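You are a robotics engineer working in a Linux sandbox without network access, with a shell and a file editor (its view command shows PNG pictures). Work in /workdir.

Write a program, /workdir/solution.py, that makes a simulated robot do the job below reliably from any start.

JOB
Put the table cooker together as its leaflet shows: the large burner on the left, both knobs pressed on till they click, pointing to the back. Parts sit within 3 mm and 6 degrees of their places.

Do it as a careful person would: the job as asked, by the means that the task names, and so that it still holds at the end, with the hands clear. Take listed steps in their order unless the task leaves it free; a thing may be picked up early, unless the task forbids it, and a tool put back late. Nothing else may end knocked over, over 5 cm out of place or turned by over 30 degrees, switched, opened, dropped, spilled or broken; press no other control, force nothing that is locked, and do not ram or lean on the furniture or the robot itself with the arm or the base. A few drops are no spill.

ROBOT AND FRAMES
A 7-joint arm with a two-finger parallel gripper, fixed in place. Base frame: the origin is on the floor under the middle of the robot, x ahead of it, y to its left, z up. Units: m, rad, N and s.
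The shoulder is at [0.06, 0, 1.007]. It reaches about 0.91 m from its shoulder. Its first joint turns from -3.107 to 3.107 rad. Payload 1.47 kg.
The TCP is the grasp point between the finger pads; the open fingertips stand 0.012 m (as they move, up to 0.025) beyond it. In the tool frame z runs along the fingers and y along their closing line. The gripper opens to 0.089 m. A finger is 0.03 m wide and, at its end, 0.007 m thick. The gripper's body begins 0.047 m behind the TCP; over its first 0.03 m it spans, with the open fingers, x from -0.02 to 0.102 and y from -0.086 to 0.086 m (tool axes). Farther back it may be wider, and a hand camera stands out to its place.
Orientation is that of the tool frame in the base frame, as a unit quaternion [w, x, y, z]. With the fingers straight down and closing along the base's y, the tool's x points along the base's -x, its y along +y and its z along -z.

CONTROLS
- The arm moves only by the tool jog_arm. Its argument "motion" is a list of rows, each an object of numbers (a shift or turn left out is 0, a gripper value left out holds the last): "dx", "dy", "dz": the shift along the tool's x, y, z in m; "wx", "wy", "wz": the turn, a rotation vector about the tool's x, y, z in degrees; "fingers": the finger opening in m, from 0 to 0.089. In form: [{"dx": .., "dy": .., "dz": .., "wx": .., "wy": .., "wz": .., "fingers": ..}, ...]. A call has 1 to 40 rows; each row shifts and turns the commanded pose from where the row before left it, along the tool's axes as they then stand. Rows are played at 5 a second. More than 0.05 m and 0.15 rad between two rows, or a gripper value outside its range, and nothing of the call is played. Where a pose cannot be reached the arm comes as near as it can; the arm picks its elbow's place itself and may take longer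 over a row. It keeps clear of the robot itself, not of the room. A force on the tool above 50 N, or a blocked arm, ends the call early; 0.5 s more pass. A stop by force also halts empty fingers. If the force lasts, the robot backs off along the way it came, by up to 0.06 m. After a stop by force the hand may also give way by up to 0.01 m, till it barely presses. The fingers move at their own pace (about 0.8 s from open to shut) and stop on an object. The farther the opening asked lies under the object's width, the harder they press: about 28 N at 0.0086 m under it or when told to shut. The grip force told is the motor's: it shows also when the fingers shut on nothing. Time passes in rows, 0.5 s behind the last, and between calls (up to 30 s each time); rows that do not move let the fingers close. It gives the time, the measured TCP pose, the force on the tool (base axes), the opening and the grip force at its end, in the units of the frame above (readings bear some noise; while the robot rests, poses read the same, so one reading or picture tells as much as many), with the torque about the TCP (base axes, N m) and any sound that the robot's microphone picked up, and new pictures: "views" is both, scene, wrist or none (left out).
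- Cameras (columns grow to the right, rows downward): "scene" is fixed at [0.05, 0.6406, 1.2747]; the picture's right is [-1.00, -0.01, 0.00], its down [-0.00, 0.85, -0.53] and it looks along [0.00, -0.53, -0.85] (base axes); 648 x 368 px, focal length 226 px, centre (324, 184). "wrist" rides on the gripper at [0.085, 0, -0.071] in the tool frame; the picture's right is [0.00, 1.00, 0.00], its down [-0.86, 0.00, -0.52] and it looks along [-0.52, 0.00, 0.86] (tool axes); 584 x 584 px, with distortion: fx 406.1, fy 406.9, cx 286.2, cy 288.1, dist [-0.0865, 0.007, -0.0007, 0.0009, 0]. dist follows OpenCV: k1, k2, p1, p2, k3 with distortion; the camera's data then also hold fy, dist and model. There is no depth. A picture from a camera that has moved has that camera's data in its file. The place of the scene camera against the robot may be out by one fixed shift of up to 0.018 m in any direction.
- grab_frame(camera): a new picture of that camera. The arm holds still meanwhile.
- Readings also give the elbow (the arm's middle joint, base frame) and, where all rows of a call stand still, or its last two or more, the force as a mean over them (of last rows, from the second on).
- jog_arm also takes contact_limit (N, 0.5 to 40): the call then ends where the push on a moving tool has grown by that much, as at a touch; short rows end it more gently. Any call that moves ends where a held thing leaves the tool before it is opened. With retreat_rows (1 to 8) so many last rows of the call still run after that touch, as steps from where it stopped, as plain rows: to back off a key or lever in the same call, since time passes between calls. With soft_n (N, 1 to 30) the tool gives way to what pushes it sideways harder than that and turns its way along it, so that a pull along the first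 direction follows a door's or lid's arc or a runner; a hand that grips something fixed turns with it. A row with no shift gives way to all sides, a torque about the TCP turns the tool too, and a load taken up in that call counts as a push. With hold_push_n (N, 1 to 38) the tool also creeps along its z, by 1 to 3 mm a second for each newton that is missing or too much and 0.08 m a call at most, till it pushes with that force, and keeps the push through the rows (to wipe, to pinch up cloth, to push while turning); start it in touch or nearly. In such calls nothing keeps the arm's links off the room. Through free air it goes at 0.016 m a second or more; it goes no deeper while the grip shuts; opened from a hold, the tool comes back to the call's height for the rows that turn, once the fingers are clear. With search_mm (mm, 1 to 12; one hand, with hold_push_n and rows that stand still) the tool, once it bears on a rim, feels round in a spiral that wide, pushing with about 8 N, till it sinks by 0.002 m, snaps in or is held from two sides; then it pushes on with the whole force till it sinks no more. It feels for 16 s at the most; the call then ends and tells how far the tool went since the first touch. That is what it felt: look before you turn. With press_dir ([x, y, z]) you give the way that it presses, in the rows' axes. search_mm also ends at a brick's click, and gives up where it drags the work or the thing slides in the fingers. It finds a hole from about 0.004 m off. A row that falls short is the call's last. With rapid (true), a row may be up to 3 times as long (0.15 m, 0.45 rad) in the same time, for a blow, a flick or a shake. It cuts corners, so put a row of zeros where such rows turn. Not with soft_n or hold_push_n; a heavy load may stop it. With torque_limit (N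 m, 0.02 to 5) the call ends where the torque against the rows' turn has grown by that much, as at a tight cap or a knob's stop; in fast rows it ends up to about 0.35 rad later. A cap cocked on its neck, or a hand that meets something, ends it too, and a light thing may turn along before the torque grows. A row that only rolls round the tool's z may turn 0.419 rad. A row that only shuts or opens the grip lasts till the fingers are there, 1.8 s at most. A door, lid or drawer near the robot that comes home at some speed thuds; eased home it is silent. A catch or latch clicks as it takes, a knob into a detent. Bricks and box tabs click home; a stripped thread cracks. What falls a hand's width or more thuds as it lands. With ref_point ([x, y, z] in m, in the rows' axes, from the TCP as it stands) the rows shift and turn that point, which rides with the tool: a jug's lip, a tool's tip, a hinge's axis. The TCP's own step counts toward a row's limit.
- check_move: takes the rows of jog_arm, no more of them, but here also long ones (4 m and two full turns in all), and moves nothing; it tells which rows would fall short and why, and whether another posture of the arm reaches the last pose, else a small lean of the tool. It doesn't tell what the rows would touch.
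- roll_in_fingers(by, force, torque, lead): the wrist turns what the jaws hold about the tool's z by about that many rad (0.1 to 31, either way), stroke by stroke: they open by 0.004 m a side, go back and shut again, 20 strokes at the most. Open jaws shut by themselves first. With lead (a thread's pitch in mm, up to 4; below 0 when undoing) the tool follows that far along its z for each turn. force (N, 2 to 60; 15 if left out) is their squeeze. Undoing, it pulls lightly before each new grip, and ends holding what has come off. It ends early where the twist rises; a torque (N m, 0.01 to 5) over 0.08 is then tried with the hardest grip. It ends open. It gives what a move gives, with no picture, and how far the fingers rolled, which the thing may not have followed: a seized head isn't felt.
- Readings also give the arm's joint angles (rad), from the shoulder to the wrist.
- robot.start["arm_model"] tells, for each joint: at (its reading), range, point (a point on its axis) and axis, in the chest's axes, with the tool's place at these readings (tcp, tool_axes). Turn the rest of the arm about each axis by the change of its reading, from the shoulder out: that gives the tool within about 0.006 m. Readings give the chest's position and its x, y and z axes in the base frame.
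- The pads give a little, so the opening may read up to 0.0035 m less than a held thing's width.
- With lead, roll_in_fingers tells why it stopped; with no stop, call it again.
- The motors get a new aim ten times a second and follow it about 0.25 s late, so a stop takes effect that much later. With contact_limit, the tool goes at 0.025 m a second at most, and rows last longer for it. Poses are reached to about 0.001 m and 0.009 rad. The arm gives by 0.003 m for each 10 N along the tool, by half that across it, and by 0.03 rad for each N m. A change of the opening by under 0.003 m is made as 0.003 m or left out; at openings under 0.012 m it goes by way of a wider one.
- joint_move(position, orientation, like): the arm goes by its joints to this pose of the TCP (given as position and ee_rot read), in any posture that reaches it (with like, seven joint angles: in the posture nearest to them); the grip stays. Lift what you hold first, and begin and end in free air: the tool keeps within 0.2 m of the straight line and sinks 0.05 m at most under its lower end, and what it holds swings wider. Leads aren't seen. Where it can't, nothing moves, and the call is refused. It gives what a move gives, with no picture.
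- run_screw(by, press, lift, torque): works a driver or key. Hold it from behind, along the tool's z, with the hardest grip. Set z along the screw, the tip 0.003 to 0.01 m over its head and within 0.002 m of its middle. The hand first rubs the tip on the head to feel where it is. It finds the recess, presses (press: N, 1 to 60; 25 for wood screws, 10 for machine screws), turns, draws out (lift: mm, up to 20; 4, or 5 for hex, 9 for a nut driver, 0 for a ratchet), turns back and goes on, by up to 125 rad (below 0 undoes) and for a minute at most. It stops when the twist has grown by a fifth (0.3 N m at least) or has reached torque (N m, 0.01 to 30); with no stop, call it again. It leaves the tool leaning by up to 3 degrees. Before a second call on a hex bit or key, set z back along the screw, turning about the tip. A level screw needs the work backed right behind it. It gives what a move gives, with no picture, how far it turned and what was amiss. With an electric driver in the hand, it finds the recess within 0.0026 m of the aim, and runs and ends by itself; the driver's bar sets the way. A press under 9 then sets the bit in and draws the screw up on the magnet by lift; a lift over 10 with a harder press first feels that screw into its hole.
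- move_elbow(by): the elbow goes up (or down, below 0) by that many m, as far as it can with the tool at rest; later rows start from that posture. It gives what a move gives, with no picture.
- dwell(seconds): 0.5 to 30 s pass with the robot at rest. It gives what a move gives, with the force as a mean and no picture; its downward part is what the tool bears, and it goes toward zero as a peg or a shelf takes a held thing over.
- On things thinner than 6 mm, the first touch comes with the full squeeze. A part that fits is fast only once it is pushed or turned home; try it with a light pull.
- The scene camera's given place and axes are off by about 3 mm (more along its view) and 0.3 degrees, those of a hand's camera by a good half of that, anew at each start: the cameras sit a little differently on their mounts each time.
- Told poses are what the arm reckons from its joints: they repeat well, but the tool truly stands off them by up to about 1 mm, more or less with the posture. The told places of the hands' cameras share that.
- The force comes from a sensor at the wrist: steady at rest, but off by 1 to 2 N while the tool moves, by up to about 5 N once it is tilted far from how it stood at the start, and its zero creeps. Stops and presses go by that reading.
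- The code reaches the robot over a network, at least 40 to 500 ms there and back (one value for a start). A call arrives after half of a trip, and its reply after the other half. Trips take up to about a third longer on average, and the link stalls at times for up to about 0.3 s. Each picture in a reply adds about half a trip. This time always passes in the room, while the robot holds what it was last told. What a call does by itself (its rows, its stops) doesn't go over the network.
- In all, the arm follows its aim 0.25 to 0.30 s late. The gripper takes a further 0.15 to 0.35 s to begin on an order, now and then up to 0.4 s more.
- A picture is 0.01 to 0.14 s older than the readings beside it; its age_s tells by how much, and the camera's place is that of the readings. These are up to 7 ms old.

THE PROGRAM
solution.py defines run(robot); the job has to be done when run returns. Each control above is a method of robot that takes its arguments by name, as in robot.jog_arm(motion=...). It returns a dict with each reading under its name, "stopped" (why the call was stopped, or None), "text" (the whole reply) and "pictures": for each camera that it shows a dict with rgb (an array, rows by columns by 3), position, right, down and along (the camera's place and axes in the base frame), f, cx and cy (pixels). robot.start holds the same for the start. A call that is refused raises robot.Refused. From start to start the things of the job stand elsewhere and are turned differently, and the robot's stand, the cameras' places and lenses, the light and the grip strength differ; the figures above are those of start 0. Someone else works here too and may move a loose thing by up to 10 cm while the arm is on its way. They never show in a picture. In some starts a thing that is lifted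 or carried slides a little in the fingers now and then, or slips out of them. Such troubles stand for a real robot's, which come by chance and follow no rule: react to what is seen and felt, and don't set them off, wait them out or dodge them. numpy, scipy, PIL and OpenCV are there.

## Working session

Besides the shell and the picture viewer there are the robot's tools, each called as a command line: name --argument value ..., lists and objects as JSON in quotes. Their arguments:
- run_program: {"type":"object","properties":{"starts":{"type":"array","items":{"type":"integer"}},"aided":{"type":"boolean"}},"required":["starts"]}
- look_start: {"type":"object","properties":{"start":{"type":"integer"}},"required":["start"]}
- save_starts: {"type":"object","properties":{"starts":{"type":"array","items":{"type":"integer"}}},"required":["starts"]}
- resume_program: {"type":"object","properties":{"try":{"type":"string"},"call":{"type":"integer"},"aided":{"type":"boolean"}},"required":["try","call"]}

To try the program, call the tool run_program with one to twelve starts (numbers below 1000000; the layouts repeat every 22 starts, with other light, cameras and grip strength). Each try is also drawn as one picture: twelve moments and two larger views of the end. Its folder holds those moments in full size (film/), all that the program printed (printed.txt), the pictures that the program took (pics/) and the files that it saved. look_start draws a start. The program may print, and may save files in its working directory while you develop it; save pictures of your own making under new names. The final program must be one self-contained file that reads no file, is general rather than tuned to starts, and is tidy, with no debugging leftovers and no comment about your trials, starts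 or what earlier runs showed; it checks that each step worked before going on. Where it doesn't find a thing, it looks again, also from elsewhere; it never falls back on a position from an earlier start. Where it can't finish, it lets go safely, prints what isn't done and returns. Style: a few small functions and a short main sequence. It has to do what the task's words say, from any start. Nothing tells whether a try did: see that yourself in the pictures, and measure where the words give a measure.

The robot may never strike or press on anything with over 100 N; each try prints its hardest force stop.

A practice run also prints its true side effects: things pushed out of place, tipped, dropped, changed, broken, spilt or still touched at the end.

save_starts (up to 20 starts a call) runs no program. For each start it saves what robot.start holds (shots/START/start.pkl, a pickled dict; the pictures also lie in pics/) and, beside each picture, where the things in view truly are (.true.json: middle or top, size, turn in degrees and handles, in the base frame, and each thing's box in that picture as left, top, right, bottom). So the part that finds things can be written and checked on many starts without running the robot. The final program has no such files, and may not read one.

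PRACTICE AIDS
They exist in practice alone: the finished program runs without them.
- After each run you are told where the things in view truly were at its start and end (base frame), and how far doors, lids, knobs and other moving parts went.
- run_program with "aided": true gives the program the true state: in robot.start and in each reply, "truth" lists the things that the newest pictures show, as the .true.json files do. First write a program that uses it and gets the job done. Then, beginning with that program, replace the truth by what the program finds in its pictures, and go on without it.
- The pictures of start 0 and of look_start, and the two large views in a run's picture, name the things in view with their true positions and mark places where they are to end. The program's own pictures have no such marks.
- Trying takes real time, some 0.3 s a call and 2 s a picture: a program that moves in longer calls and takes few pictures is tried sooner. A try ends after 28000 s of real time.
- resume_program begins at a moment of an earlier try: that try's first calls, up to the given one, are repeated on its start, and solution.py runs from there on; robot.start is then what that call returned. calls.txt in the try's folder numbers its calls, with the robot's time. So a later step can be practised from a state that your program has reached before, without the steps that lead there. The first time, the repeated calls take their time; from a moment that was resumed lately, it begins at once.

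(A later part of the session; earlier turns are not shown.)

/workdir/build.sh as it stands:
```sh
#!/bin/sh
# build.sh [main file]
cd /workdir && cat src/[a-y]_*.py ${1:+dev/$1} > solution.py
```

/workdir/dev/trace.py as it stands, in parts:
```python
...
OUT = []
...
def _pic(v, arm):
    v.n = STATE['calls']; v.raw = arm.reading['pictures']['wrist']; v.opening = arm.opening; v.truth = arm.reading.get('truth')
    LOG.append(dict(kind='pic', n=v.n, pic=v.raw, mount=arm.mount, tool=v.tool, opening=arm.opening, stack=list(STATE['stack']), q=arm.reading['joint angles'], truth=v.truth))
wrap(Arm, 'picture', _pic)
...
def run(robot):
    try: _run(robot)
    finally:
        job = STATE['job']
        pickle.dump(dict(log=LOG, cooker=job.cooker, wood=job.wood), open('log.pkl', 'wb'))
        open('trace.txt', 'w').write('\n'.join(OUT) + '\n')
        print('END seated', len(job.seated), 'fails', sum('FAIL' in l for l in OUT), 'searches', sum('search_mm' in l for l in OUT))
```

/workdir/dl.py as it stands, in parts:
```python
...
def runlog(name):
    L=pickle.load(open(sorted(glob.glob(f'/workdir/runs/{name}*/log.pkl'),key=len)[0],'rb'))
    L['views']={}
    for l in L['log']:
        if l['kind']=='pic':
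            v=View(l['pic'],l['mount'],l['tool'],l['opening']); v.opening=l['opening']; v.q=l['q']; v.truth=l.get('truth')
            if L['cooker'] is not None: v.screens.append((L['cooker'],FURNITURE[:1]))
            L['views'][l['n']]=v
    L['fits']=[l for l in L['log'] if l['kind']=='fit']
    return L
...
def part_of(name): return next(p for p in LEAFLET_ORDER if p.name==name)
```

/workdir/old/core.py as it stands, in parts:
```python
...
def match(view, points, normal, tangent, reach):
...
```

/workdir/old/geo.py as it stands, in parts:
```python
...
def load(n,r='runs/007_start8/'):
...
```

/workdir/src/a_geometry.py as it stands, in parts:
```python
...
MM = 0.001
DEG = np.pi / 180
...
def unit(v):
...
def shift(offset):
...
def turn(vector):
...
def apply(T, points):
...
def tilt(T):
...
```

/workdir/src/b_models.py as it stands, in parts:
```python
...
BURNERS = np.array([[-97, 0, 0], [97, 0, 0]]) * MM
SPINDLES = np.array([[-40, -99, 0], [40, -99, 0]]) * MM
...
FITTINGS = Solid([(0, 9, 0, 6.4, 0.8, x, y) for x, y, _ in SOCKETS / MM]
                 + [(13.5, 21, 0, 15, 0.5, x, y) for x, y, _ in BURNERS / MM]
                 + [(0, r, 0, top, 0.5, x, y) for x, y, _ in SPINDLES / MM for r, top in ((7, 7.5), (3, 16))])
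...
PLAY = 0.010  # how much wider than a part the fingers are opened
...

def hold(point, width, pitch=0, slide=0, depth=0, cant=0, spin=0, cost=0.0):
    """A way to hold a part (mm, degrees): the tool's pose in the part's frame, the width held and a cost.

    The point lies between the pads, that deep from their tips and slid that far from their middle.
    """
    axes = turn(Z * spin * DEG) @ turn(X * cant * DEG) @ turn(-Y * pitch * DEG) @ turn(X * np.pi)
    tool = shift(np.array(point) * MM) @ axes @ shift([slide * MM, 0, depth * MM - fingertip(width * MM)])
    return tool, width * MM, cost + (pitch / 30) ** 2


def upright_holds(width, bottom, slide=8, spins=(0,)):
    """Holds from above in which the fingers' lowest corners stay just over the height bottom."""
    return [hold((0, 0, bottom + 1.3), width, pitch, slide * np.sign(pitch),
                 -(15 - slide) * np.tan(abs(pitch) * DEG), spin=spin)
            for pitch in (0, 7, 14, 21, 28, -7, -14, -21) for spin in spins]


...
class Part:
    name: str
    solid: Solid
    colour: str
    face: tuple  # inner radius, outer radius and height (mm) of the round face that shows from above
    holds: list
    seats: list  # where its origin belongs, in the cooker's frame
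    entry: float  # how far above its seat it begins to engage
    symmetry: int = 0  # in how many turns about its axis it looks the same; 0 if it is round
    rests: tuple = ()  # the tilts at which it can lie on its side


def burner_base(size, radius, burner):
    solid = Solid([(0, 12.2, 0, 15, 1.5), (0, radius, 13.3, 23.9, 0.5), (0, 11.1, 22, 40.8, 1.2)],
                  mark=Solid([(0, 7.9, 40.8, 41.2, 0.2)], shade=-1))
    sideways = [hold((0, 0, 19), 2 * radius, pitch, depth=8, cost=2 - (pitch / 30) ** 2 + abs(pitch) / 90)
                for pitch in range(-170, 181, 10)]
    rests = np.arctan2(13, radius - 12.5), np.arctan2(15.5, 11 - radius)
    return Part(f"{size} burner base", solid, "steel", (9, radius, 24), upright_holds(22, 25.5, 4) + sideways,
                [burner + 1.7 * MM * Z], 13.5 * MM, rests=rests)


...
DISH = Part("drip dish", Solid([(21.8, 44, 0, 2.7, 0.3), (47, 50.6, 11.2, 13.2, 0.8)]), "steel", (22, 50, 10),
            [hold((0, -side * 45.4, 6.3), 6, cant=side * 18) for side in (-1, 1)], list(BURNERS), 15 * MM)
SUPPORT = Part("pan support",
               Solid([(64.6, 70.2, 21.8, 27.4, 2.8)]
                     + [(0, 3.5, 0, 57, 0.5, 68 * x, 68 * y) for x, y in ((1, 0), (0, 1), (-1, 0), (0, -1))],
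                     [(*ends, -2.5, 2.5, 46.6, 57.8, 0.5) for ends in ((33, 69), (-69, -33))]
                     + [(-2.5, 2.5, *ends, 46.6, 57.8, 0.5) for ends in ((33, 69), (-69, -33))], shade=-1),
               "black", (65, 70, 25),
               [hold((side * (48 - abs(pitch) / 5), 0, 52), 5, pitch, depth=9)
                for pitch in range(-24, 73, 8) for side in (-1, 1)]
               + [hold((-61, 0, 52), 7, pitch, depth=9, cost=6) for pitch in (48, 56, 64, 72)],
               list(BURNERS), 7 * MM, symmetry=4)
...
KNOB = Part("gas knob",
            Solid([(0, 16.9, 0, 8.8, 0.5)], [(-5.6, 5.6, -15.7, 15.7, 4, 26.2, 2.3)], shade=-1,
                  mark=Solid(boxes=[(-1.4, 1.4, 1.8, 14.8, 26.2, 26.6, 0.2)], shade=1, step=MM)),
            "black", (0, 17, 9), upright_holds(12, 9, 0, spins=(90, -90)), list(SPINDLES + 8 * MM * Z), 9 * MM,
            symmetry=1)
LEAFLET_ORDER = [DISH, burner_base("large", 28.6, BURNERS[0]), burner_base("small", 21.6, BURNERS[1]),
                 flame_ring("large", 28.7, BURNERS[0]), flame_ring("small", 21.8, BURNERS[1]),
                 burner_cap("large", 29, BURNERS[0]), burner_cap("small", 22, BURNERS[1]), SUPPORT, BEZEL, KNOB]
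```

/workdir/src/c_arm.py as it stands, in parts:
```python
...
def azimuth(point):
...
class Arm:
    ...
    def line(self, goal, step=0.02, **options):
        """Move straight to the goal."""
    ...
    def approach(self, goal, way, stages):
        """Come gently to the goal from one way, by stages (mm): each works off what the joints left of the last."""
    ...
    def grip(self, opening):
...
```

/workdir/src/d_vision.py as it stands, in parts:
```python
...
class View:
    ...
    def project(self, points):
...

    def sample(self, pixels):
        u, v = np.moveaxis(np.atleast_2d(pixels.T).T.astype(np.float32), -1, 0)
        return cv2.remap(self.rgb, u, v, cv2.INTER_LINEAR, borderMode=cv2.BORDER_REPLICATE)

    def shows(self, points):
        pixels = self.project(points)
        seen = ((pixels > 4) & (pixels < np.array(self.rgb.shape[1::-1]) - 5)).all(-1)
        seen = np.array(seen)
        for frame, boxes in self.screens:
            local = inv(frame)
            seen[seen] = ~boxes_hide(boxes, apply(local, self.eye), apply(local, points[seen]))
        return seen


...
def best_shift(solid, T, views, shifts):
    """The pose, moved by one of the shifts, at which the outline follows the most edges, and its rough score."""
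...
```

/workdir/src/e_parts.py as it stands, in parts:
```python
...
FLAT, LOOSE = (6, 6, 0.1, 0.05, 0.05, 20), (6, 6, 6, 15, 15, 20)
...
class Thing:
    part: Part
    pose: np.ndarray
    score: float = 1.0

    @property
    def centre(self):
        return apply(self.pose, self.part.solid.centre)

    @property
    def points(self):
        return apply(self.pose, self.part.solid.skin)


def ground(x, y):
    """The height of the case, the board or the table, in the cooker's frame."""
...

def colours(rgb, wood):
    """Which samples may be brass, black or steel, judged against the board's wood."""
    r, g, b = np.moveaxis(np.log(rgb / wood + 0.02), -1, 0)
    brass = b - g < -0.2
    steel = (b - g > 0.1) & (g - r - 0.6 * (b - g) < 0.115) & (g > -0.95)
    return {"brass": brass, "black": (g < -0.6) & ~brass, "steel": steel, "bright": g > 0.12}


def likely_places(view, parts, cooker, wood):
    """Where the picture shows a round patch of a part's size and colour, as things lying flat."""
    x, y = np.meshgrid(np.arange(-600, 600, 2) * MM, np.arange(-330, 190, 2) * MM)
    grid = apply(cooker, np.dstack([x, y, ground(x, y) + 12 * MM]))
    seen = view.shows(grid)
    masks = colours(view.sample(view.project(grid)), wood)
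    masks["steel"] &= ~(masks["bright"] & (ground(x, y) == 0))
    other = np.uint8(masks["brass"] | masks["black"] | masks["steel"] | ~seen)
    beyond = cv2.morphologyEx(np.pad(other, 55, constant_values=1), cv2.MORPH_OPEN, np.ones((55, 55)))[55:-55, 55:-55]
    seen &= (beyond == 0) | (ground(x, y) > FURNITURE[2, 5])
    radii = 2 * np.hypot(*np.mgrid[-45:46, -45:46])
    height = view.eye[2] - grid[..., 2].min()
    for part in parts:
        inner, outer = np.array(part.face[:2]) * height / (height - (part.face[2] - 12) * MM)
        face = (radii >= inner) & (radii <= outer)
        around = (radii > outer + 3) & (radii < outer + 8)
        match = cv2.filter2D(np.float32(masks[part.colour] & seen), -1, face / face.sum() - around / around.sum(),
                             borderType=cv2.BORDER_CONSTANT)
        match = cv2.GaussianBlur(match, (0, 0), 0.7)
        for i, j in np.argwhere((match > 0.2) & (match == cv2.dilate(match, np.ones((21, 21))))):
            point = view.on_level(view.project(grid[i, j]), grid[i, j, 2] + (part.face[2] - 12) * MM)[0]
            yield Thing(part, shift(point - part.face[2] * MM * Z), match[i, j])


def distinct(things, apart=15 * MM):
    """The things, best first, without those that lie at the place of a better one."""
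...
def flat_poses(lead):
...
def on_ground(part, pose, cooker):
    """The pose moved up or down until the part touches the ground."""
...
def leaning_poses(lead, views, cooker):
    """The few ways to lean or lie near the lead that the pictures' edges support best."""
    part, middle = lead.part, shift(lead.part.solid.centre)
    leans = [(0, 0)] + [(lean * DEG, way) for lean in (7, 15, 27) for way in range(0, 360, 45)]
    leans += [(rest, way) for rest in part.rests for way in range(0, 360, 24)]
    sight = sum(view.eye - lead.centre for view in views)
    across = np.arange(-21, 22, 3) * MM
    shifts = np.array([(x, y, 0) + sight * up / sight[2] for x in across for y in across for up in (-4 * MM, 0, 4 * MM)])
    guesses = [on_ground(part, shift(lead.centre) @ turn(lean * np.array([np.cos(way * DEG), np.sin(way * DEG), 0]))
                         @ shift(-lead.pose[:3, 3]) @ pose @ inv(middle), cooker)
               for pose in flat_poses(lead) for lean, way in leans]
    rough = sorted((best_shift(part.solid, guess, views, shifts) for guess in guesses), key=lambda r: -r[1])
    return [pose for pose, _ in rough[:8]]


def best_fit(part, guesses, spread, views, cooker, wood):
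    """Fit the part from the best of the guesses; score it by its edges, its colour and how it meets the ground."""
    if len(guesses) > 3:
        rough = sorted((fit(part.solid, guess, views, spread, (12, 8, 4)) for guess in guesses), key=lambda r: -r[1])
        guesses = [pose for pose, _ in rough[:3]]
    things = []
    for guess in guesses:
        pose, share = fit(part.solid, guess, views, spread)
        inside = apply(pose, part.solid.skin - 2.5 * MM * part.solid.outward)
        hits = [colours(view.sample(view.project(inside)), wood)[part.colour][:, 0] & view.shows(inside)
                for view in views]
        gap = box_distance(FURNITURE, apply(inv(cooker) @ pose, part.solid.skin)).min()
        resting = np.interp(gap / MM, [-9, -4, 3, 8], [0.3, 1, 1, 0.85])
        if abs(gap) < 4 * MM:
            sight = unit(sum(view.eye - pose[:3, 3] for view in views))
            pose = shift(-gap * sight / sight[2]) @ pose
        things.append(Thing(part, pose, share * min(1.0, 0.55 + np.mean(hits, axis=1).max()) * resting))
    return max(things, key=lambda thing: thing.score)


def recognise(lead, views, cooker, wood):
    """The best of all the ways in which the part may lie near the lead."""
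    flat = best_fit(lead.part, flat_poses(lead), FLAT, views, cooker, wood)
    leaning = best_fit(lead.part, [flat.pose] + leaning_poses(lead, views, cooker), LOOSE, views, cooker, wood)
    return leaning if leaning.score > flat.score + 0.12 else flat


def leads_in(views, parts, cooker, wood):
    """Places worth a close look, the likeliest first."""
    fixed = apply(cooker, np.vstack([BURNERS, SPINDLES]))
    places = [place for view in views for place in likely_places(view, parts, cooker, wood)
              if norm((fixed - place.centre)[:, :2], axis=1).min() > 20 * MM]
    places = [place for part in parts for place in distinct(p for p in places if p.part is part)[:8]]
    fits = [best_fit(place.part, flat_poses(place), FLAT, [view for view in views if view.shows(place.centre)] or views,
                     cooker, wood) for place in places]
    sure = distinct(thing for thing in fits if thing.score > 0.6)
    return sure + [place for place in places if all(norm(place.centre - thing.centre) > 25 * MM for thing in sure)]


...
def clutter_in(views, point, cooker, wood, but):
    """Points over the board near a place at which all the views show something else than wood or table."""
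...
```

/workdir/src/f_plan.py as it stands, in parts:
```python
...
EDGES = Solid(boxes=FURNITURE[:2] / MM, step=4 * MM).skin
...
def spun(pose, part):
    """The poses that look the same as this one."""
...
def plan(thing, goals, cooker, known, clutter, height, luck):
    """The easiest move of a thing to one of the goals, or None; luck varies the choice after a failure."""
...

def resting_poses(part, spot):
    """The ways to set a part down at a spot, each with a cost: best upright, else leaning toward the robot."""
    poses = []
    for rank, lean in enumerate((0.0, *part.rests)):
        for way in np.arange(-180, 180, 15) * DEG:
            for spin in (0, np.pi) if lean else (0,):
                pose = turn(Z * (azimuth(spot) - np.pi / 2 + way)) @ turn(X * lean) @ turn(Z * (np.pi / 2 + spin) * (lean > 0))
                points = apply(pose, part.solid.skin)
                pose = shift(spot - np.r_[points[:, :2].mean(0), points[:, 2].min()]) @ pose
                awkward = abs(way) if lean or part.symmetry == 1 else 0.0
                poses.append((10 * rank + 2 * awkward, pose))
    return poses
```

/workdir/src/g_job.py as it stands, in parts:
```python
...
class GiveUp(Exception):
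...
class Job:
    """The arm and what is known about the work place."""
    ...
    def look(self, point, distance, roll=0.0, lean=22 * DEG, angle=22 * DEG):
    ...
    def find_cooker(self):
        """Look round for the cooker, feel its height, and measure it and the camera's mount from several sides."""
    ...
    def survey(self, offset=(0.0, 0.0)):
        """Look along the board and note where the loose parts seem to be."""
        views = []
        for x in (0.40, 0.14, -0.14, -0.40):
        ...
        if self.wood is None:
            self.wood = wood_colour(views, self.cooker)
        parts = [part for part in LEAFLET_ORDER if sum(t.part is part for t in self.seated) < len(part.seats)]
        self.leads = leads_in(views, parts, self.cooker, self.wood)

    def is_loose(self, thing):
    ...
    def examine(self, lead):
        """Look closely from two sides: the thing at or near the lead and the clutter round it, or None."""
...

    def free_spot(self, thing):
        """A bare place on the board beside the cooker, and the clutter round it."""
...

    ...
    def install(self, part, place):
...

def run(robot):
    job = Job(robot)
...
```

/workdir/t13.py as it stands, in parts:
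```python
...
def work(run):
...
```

```bash
cd /workdir; cp -r src old/src_013 2>/dev/null; python - <<'E'
import re
def sub(f,a,b,n=1):
    s=open(f).read(); assert s.count(a)>=1,(f,a); open(f,'w').write(s.replace(a,b) if n==0 else s.replace(a,b,n))
f='src/b_models.py'
sub(f,'''def hold(point, width, pitch=0, slide=0, depth=0, cant=0, spin=0, cost=0.0):''','''def hold(point, width, cost, pitch=0, slide=0, depth=0, cant=0, spin=0):''')
sub(f,"return tool, width * MM, cost + (pitch / 30) ** 2","return tool, width * MM, cost")
sub(f,'''    return [hold((0, 0, bottom + 1.3), width, pitch, slide * np.sign(pitch),
                 -(15 - slide) * np.tan(abs(pitch) * DEG), spin=spin)
            for pitch in (0, 7, 14, 21, 28, -7, -14, -21) for spin in spins]
''','''    return [hold((0, 0, bottom + 1.3), width, (pitch / 30) ** 2, pitch, slide * np.sign(pitch),
                 -(15 - slide) * np.tan(abs(pitch) * DEG), spin=spin)
            for pitch in (0, 7, 14, 21, 28, -7, -14, -21) for spin in spins]


def sideways_holds(width, height, spins=(0,)):
    """Holds across a disc from all round, for a part that has tipped over."""
    return [hold((0, 0, height), width, 2 + abs(pitch) / 90, pitch, depth=8, spin=spin)
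            for pitch in range(-170, 181, 10) for spin in spins]
''')
sub(f,'''    sideways = [hold((0, 0, 19), 2 * radius, pitch, depth=8, cost=2 - (pitch / 30) ** 2 + abs(pitch) / 90)
                for pitch in range(-170, 181, 10)]
    rests = np.arctan2(13, radius - 12.5), np.arctan2(15.5, 11 - radius)
    return Part(f"{size} burner base", solid, "steel", (9, radius, 24), upright_holds(22, 25.5, 4) + sideways,
                [burner + 1.7 * MM * Z], 13.5 * MM, rests=rests)
''','''    holds = upright_holds(22, 25.5, 4) + sideways_holds(2 * radius, 19)
    return Part(f"{size} burner base", solid, "steel", (9, radius, 24), holds, [burner + 1.7 * MM * Z], 13.5 * MM,
                rests=(np.arctan2(13, radius - 12.5), np.arctan2(15.5, 11 - radius)), righting=68 * DEG)
''')
sub(f,'''    rests: tuple = ()  # the tilts at which it can lie on its side
''','''    rests: tuple = ()  # the tilts at which it can lie on its side
    righting: float = 0.0  # a tilt from which it falls back toward upright
''')
sub(f,"[hold((0, -side * 45.4, 6.3), 6, cant=side * 18)","[hold((0, -side * 45.4, 6.3), 6, 0, cant=side * 18)")
sub(f,"[hold((side * (48 - abs(pitch) / 5), 0, 52), 5, pitch, depth=9)","[hold((side * (48 - abs(pitch) / 5), 0, 52), 5, (pitch / 30) ** 2, pitch, depth=9)")
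sub(f,"[hold((-61, 0, 52), 7, pitch, depth=9, cost=6) for","[hold((-61, 0, 52), 7, 6 + (pitch / 30) ** 2, pitch, depth=9) for")
sub(f,'''            "black", (0, 17, 9), upright_holds(12, 9, 0, spins=(90, -90)), list(SPINDLES + 8 * MM * Z), 9 * MM,
            symmetry=1)''','''            "black", (0, 17, 9), upright_holds(12, 9, 0, (90, -90)) + sideways_holds(33.8, 5, (0, 90, 180, -90)),
            list(SPINDLES + 8 * MM * Z), 9 * MM, symmetry=1, rests=(94 * DEG, 124 * DEG), righting=45 * DEG)''')

f='src/d_vision.py'
sub(f,'''        return cv2.remap(self.rgb''','''        if u.size == 0:
            return np.zeros((*u.shape, 3))
        return cv2.remap(self.rgb''')
sub(f,'''        seen = ((pixels > 4) & (pixels < np.array(self.rgb.shape[1::-1]) - 5)).all(-1)
        seen = np.array(seen)
''','''        seen = np.array(((pixels > 4) & (pixels < np.array(self.rgb.shape[1::-1]) - 5)).all(-1))
''')

f='src/e_parts.py'
sub(f,'''            yield Thing(part, shift(point - part.face[2] * MM * Z), match[i, j])
''','''            yield Thing(part, cooker @ shift(apply(inv(cooker), point) - part.face[2] * MM * Z), match[i, j])


def likely_outline(lead, views, cooker):
    """Where round the lead the part, lying flat, would follow the most edges, whatever its colour."""
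    x, y = np.meshgrid(*(apply(inv(cooker), lead.centre)[:2, None] + np.arange(-80, 81, 2) * MM))
    spots = np.dstack([x, y, ground(x, y)]).reshape(-1, 3)
    shifts = apply(cooker, spots[off_seats(spots)]) - lead.pose[:3, 3]
    return Thing(lead.part, *best_shift(lead.part.solid, lead.pose, views, shifts))
''')
sub(f,'''def colours(rgb, wood):''','''def off_seats(points):
    """Which points of the cooker's frame lie away from the burners' mounts and the spindles."""
    return norm(points[..., None, :2] - np.vstack([BURNERS, SPINDLES])[:, :2], axis=-1).min(-1) > 20 * MM


def colours(rgb, wood):''')
sub(f,'''    fixed = apply(cooker, np.vstack([BURNERS, SPINDLES]))
''','')
sub(f,'''              if norm((fixed - place.centre)[:, :2], axis=1).min() > 20 * MM]''','''              if off_seats(apply(inv(cooker), place.centre))]''')
sub(f,"        if abs(gap) < 4 * MM:","        if abs(gap) < 4 * MM and spread is LOOSE:")
sub(f,'''    flat = best_fit(lead.part, flat_poses(lead), FLAT, views, cooker, wood)
    leaning = best_fit(lead.part, [flat.pose] + leaning_poses(lead, views, cooker), LOOSE, views, cooker, wood)
''','''    part, middle = lead.part, shift(lead.part.solid.centre)
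    flat = best_fit(part, flat_poses(lead), FLAT, views, cooker, wood)
    leaning = best_fit(part, [flat.pose] + leaning_poses(lead, views, cooker), LOOSE, views, cooker, wood)
    if part.rests:
        flipped = leaning.pose @ middle @ turn(X * np.pi) @ inv(middle)
        leaning = best_fit(part, [leaning.pose, flipped], LOOSE, views, cooker, wood)
''')
f='src/f_plan.py'
s=open(f).read(); i=s.index('def resting_poses')
s=s[:i]+'''def resting_poses(part, spot):
    """The ways to set a part down at a spot, each with a cost: best upright, else leaning toward the robot."""
    poses = []
    for rank, lean in enumerate(sorted({0.0, part.righting, *part.rests})):
        for way in np.arange(-180, 180, 15) * DEG:
            for spin in np.arange(0, 360, 90 if lean else 360) * DEG:
                pose = turn(Z * (azimuth(spot) - np.pi / 2 + way)) @ turn(X * lean) @ turn(Z * spin)
                points = apply(pose, part.solid.skin)
                pose = shift(spot - np.r_[points[:, :2].mean(0), points[:, 2].min()]) @ pose
                awkward = abs(way) if lean or part.symmetry == 1 else 0.0
                poses.append((10 * rank + 2 * awkward, pose))
    return poses
'''
open(f,'w').write(s)
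E
sed -n '/def examine/,/def locate/p' src/g_job.py
```

```text
    def examine(self, lead):
        """Look closely from two sides: the thing at or near the lead and the clutter round it, or None."""
        for _ in range(3):
            distance = 0.20 + lead.part.face[1] * MM
            views = [self.look(lead.centre, distance, roll * DEG, 20 * DEG, 28 * DEG) for roll in (-35, 35)]
            others = distinct(likely_places(views[0], [lead.part], self.cooker, self.wood))
            things = (recognise(place, views, self.cooker, self.wood) for place in [lead] + others[:3])
            thing = next((thing for thing in things if thing.score > 0.48 and self.is_loose(thing)), None)
            if thing is None:
                return None
            if norm(thing.centre - lead.centre) < 0.005 or norm(thing.centre - lead.centre) < 0.03 and thing.score > 0.62:
                break
            lead = thing
        return thing, clutter_in(views, thing.centre, self.cooker, self.wood, but=thing)

    def locate(self, part, seat):
```

```bash
cd /workdir; python - <<'E'
def sub(f,a,b,n=1):
    s=open(f).read(); assert s.count(a)>=1,(f,a); open(f,'w').write(s.replace(a,b) if n==0 else s.replace(a,b,n))
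sub('src/e_parts.py',"        if abs(gap) < 4 * MM and spread is LOOSE:","        if abs(gap) < 4 * MM:")
f='src/g_job.py'
s=open(f).read()
i,j=s.index('    def examine'),s.index('    def free_spot')
s=s[:i]+'''    def examine(self, lead, enough):
        """Look closely from two sides: the thing at or near the lead and the clutter round it, or None."""
        for _ in range(3):
            distance = 0.20 + lead.part.face[1] * MM
            views = [self.look(lead.centre, distance, roll * DEG, 20 * DEG, 28 * DEG) for roll in (-35, 35)]
            places = [lead, *distinct(likely_places(views[0], [lead.part], self.cooker, self.wood))[:3],
                      likely_outline(lead, views, self.cooker)]
            things = (recognise(place, views, self.cooker, self.wood) for place in places)
            thing = next((thing for thing in things if thing.score > enough and self.is_loose(thing)), None)
            if thing is None:
                return None
            if norm(thing.centre - lead.centre) < (0.03 if thing.score > 0.62 else 0.005):
                break
            lead = thing
        return thing, clutter_in(views, thing.centre, self.cooker, self.wood, but=thing)

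    def locate(self, part, seat):
        """Follow the leads; when they run out, look over the board again from elsewhere and be less choosy."""
        for enough, offset in (0.48, (0.0, 0.07)), (0.45, (0.08, -0.04)), (0.42, (-0.08, 0.12)), (0.39, None):
            leads = [lead for lead in self.leads if lead.part is part and self.is_loose(lead)][:4]
            count = self.missing.count(part)
            leads[:count] = sorted(leads[:count], key=lambda lead: (lead.score < 1) * norm(lead.centre - seat[:3, 3]))
            for lead in leads:
                self.leads.remove(lead)
                found = self.examine(lead, enough)
                if found:
                    self.leads = [lead for lead in self.leads if norm(lead.centre - found[0].centre) > 0.025]
                    return found
            if offset:
                self.survey(offset)
        raise GiveUp(f"no loose {part.name} was found")

'''+s[j:]
i=s.index('def run(robot)')
s=s[:i].rstrip()+'''

    def stand_clear(self):
        """Put down whatever is still held, and lift the hand away from the work."""
        arm = self.arm
        if arm.reading["gripper_force"] > 10 and arm.opening > 1.2 * MM:
            arm.approach(arm.pose, Z, (-200,))
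            arm.grip(arm.opening + PLAY)
        arm.line(shift(0.1 * Z) @ arm.pose)


def run(robot):
    job = Job(robot)
    try:
        job.find_cooker()
        job.survey()
        for part in LEAFLET_ORDER:
            for place in part.seats:
                job.install(part, place)
    except (GiveUp, robot.Refused) as reason:
        print(f"Stopped because {reason}. Not fitted: {', '.join(part.name for part in job.missing)}.")
    job.stand_clear()
'''
open(f,'w').write(s)
sub(f,'''    @property
    def free_height(self):''','''    @property
    def missing(self):
        """The parts that are still to be fitted, once for each empty seat."""
        return [part for part in LEAFLET_ORDER for _ in part.seats[sum(thing.part is part for thing in self.seated):]]

    @property
    def free_height(self):''')
sub(f,'''        parts = [part for part in LEAFLET_ORDER if sum(t.part is part for t in self.seated) < len(part.seats)]
        self.leads = leads_in(views, parts, self.cooker, self.wood)''','''        self.leads = leads_in(views, list(dict.fromkeys(self.missing)), self.cooker, self.wood)''')
# dev: jpeg logs
f='dev/trace.py'
sub(f,"pic=v.raw, mount","pic={**{k: x for k, x in v.raw.items() if k != 'rgb'}, 'jpg': cv2.imencode('.jpg', np.asarray(v.raw['rgb']), [cv2.IMWRITE_JPEG_QUALITY, 96, cv2.IMWRITE_JPEG_SAMPLING_FACTOR, cv2.IMWRITE_JPEG_SAMPLING_FACTOR_444])[1]}, mount")
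sub(f,"print('END seated', len(job.seated), 'fails', sum('FAIL' in l for l in OUT), 'searches', sum('search_mm' in l for l in OUT))","print('END seated', len(job.seated), 'fails', [l.split()[2] for l in OUT if 'FAIL' in l][:12], 'searches', sum('search_mm' in l for l in OUT))")
sub('dl.py',"        if l['kind']=='pic':\n","        if l['kind']=='pic':\n            if 'jpg' in l['pic']: l['pic']['rgb']=cv2.imdecode(l['pic']['jpg'],1)\n")
E
export OMP_NUM_THREADS=1 OPENBLAS_NUM_THREADS=1; python -c "import cv2;print(cv2.__version__,cv2.IMWRITE_JPEG_SAMPLING_FACTOR_444)"; cat t13.py; cat > t22.py <<'E'
from dl import *
L=runlog('013_start8'); C=L['cooker']; W=L['wood']
fs=[f for f in L['fits'] if f['stack']==['recognise']]
for f in fs:
    views=[L['views'][n] for n in f['n']]; lead=Thing(part_of(f['name']),f['guess']); t=time.time()
    o=likely_outline(lead,views,C); t1=time.time(); r=recognise(o,views,C,W); t2=time.time()
    print(f['n'],f['name'],(apply(inv(C),f['pose'][:3,3])/MM).round(),'%.2f'%f['share'],'| outline',(apply(inv(C),o.pose[:3,3])/MM).round(),'%.2f'%r.score,'t %.1f %.1f'%(t1-t,t2-t1), len(clutter_in(views,r.centre,C,W,r)))
t=time.time(); recognise(Thing(KNOB,lead.pose),views,C,W); print(time.time()-t)
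E
python t22.py
```

```text
4.12.0 1118481
# offline recognise test on logged close views with truth
from dl import *
import sys,multiprocessing as mp
TOP={'cap': 11.5, 'ish': 13, 'ort': 58, 'zel': 8, 'nob': 26.4, 'ase': 41, 'ing': 10}
def cases(run,only_tilted):
    L=runlog(run); seen=set()
    pics=[l for l in L['log'] if l['kind']=='pic' and 'examine' in l['stack']]
    for a,b in zip(pics[::2],pics[1::2]):
        vs=[L['views'][a['n']],L['views'][b['n']]]
        for t in b['truth']:
            if t['name'][-3:] not in TOP: continue
            c=np.array(t['centre']); 
            if c[2]>.81 or norm(vs[0].project(c)-vs[1].project(c))>60 or norm(vs[0].project(c)-[286,240])>90: continue
            if only_tilted and not t['tilt']: continue
            key=(t['name'],tuple(t['centre']))
            if key in seen: continue
            seen.add(key); yield L,vs,t,a['n']
def work(run):
    out=[]; rng=np.random.default_rng(1)
    for L,vs,t,n in cases(run,sys.argv[2]=='t'):
        part=part_of(t['name']); C=L['cooker']; x,y,_=apply(inv(C),np.array(t['centre']))+rng.uniform(-.012,.012,3)
        t0=time.process_time(); th=recognise(Thing(part,C@shift([x,y,ground(x,y)])),vs,C,L['wood'])
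        err=(apply(th.pose,[0,0,TOP[t['name'][-3:]]/2*MM])-t['centre'])/MM
        bad=norm(err)>2.5 or abs(tilt(th.pose)/DEG-t['tilt'])>3.5 or th.score<.5
        out.append((bad,f"{'BAD' if bad else '   '} {run[4:]} {n} {t['name']} tilt {tilt(th.pose)/DEG:.0f}/{t['tilt']} err {err.round(1)} score {th.score:.2f} {time.process_time()-t0:.1f}s"))
    return out
if __name__=='__main__':
    runs=sorted(f.split('/')[-2] for f in glob.glob(f'/workdir/runs/{sys.argv[1]}*/log.pkl'))
    r=[o for out in mp.Pool(2).map(work,runs,1) for o in out]
    for bad,l in r:
        if bad or len(sys.argv)>3: print(l)
    print(len(r),'cases',sum(b for b,_ in r),'bad')
[27, 29] drip dish [-392. -217.  -66.] 0.82 | outline [-391. -216.  -66.] 0.82 t 0.4 0.7 313
[45, 47] drip dish [-98.   1.  -0.] 0.73 | outline [-77.   3.   0.] 0.66 t 0.3 0.7 145
[67, 69] drip dish [-393. -217.  -66.] 0.05 | outline [-356. -285.  -78.] 0.15 t 0.3 0.7 196
[67, 69] drip dish [-209. -229.  -66.] 0.09 | outline [-142. -294.  -78.] 0.21 t 0.1 0.5 759
[67, 69] drip dish [-195. -191.  -66.] 0.07 | outline [-182. -239.  -78.] 0.04 t 0.1 0.6 684
[71, 73] drip dish [ 488. -165.  -72.] 0.89 | outline [ 489. -166.  -78.] 0.89 t 0.3 0.7 2440
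[89, 91] drip dish [262.  -8. -53.] 0.72 | outline [258.  -5. -66.] 0.72 t 0.3 0.7 1205
[111, 113] large burner base [-265. -117.  -66.] 0.74 | outline [-265. -116.  -66.] 0.76 t 0.3 0.8 848Traceback (most recent call last):
  File "/workdir/t22.py", line 7, in <module>
    print(f['n'],f['name'],(apply(inv(C),f['pose'][:3,3])/MM).round(),'%.2f'%f['share'],'| outline',(apply(inv(C),o.pose[:3,3])/MM).round(),'%.2f'%r.score,'t %.1f %.1f'%(t1-t,t2-t1), len(clutter_in(views,r.centre,C,W,r)))
                                                                                                                                                                                           ~~~~~~~~~~^^^^^^^^^^^^^^^^^^^^^^
  File "/workdir/src/e_parts.py", line 167, in clutter_in
    points = points[(masks["brass"] | masks["black"] | masks["steel"])[:, 0] | ~view.shows(points)]
                    ~~~~~~~~~~~~~~~~~~~~~~~~~~~~~~~~~~~~~~~~~~~~~~~~~~^^^^^^
IndexError: too many indices for array: array is 1-dimensional, but 2 were indexed
```

```bash
cd /workdir; cat > sub.py <<'E'
def sub(f,a,b,n=1):
    f='/workdir/'+f; s=open(f).read(); assert s.count(a)>=1,(f,a); open(f,'w').write(s.replace(a,b) if n==0 else s.replace(a,b,n))
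E
python - <<'E'
from sub import sub
sub('src/d_vision.py','''    def sample(self, pixels):
        u, v = np.moveaxis(np.atleast_2d(pixels.T).T.astype(np.float32), -1, 0)
        if u.size == 0:
            return np.zeros((*u.shape, 3))
        return cv2.remap(self.rgb, u, v, cv2.INTER_LINEAR, borderMode=cv2.BORDER_REPLICATE)
''','''    def sample(self, pixels):
        u, v = np.moveaxis(np.float32(pixels), -1, 0)
        colour = cv2.remap(self.rgb, u, v, cv2.INTER_LINEAR, borderMode=cv2.BORDER_REPLICATE) if u.size else u
        return colour.reshape(*u.shape, 3)
''')
sub('src/e_parts.py','''        hits = [colours(view.sample(view.project(inside)), wood)[part.colour][:, 0] & view.shows(inside)
                for view in views]''','''        hits = [colours(view.sample(view.project(inside)), wood)[part.colour] & view.shows(inside) for view in views]''')
sub('src/e_parts.py','''points[(masks["brass"] | masks["black"] | masks["steel"])[:, 0] | ~view.shows(points)]''','''points[masks["brass"] | masks["black"] | masks["steel"] | ~view.shows(points)]''')
E
export OMP_NUM_THREADS=1 OPENBLAS_NUM_THREADS=1; python t22.py | tail -3
cat > t23.py <<'E'
# simulate righting plans
from dl import *
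import sys
cook={}
for f in sorted(glob.glob('runs/*/state1.pkl')):
    cook[int(f.split('start')[1].split('/')[0])%22]=pickle.load(open(f,'rb'))['cooker']
rng=np.random.default_rng(0)
for s in map(int,sys.argv[1].split(',')):
  C=cook[s]
  for k in (1,2,9):
    part=LEAFLET_ORDER[k]
    seat_of=lambda p,pl: C@shift(pl)@turn(Z*np.pi/4*(p is SUPPORT))
    seated=[Thing(p,seat_of(p,pl)) for p in LEAFLET_ORDER[:k] for pl in p.seats]
    known=np.vstack([apply(C,EDGES),apply(C,FITTINGS.skin)]+[t.points for t in seated]); pl=part.seats[0]
    for j,rest in enumerate(part.rests):
      for _ in range(2):
        x,y=(rng.choice([-1,1])*rng.uniform(.25,.35),rng.uniform(-.2,-.05)) if k<9 else (rng.uniform(-.1,.1),-.19)
        pose=on_ground(part,C@shift([x,y,0])@turn(Z*rng.uniform(0,6.3))@turn(X*rest)@turn(Z*j*np.pi/2),C); out=''; t=time.time()
        for step in range(5):
            th=Thing(part,pose); E=np.zeros((0,3)); h=known[:,2].max()+.014
            m=plan(th,[(0.,p) for p in spun(seat_of(part,pl),part)],C,known,E,h,lambda:0)
            if m: out+=' SEAT(p%.0f)'%(180-tilt(m.hold)/DEG); break
            m=plan(th,resting_poses(part,apply(C,[np.sign(x)*(.29+.09*(step%2)),-.12,-.066])),C,known,E,h,lambda:0)
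            if m is None: out+=' NONE'; break
            pose=m.goal; out+=' %.0f(%.0f,%.0f)'%(tilt(pose)/DEG,180-tilt(m.start@m.hold)/DEG,180-tilt(m.goal@m.hold)/DEG)
            if abs(tilt(pose)-part.righting)<.01:
                to=part.rests[0] if k<9 else 0; ax=unit(np.cross(Z,pose[:3,2])); pose=on_ground(part,shift(pose[:3,3])@turn(ax*(to-part.righting))@shift(-pose[:3,3])@pose,C)
        print(s,part.name,'%.0f'%(rest/DEG),out,'%.1fs'%(time.time()-t),flush=True)
E
python t23.py 14,2,6
```

```text
[129, 131] large burner base [-127.  -17.   -0.] 0.77 | outline [-127.  -17.    0.] 0.76 t 0.1 0.8 0
[133, 135] large burner base [-126.  -16.   -0.] 0.76 | outline [-127.  -16.    0.] 0.76 t 0.3 0.8 0
4.313792705535889
14 large burner base 39  SEAT(p0) 0.0s
14 large burner base 39  SEAT(p21) 0.0s
14 large burner base 139  68(41,32) SEAT(p0) 0.9s
14 large burner base 139  39(69,31) SEAT(p0) 1.2s
14 small burner base 55  0(5,50) SEAT(p0) 0.8s
14 small burner base 55  SEAT(p0) 0.1s
14 small burner base 124  55(13,65) SEAT(p14) 0.8s
14 small burner base 124  55(64,5) SEAT(p0) 1.0s
14 gas knob 94  94(4,4) 45(34,15) SEAT(p0) 1.0s
14 gas knob 94  94(4,4) 45(34,15) SEAT(p0) 1.1s
14 gas knob 124  94(14,16) 45(24,25) SEAT(p7) 1.3s
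14 gas knob 124  94(14,16) 45(34,15) SEAT(p0) 1.0s
2 large burner base 39  SEAT(p21) 0.0s
2 large burner base 39  SEAT(p40) 0.1s
2 large burner base 139  68(41,32) SEAT(p21) 1.1s
2 large burner base 139  39(69,31) SEAT(p21) 1.4s
2 small burner base 55  SEAT(p7) 0.1s
2 small burner base 55  0(15,40) SEAT(p7) 0.6s
2 small burner base 124  55(28,45) SEAT(p21) 1.0s
2 small burner base 124  55(20,55) SEAT(p21) 1.4s
2 gas knob 94  94(4,4) 45(24,25) SEAT(p7) 1.0s
2 gas knob 94  45(34,15) SEAT(p0) 0.3s
2 gas knob 124  94(34,4) 45(24,25) SEAT(p7) 0.9s
2 gas knob 124  94(24,6) 45(34,15) 0(7,7) SEAT(p0) 1.0s
6 large burner base 39  SEAT(p7) 0.0s
6 large burner base 39  SEAT(p7) 0.0s
6 large burner base 139  68(31,42) SEAT(p7) 1.1s
6 large burner base 139  39(41,61) SEAT(p7) 1.2s
6 small burner base 55  SEAT(p14) 0.1s
6 small burner base 55  SEAT(p14) 0.1s
6 small burner base 124  55(44,25) SEAT(p14) 0.7s
6 small burner base 124  55(44,25) SEAT(p14) 1.1s
6 gas knob 94  94(4,4) 45(34,15) SEAT(p0) 1.0s
6 gas knob 94  45(24,25) SEAT(p0) 0.3s
6 gas knob 124  94(6,36) 45(34,15) SEAT(p0) 1.0s
6 gas knob 124  94(14,16) 45(34,15) SEAT(p0) 1.0s
```

```bash
cd /workdir; ./build.sh trace.py; python -c "import solution"
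```

```text
(no output)
```

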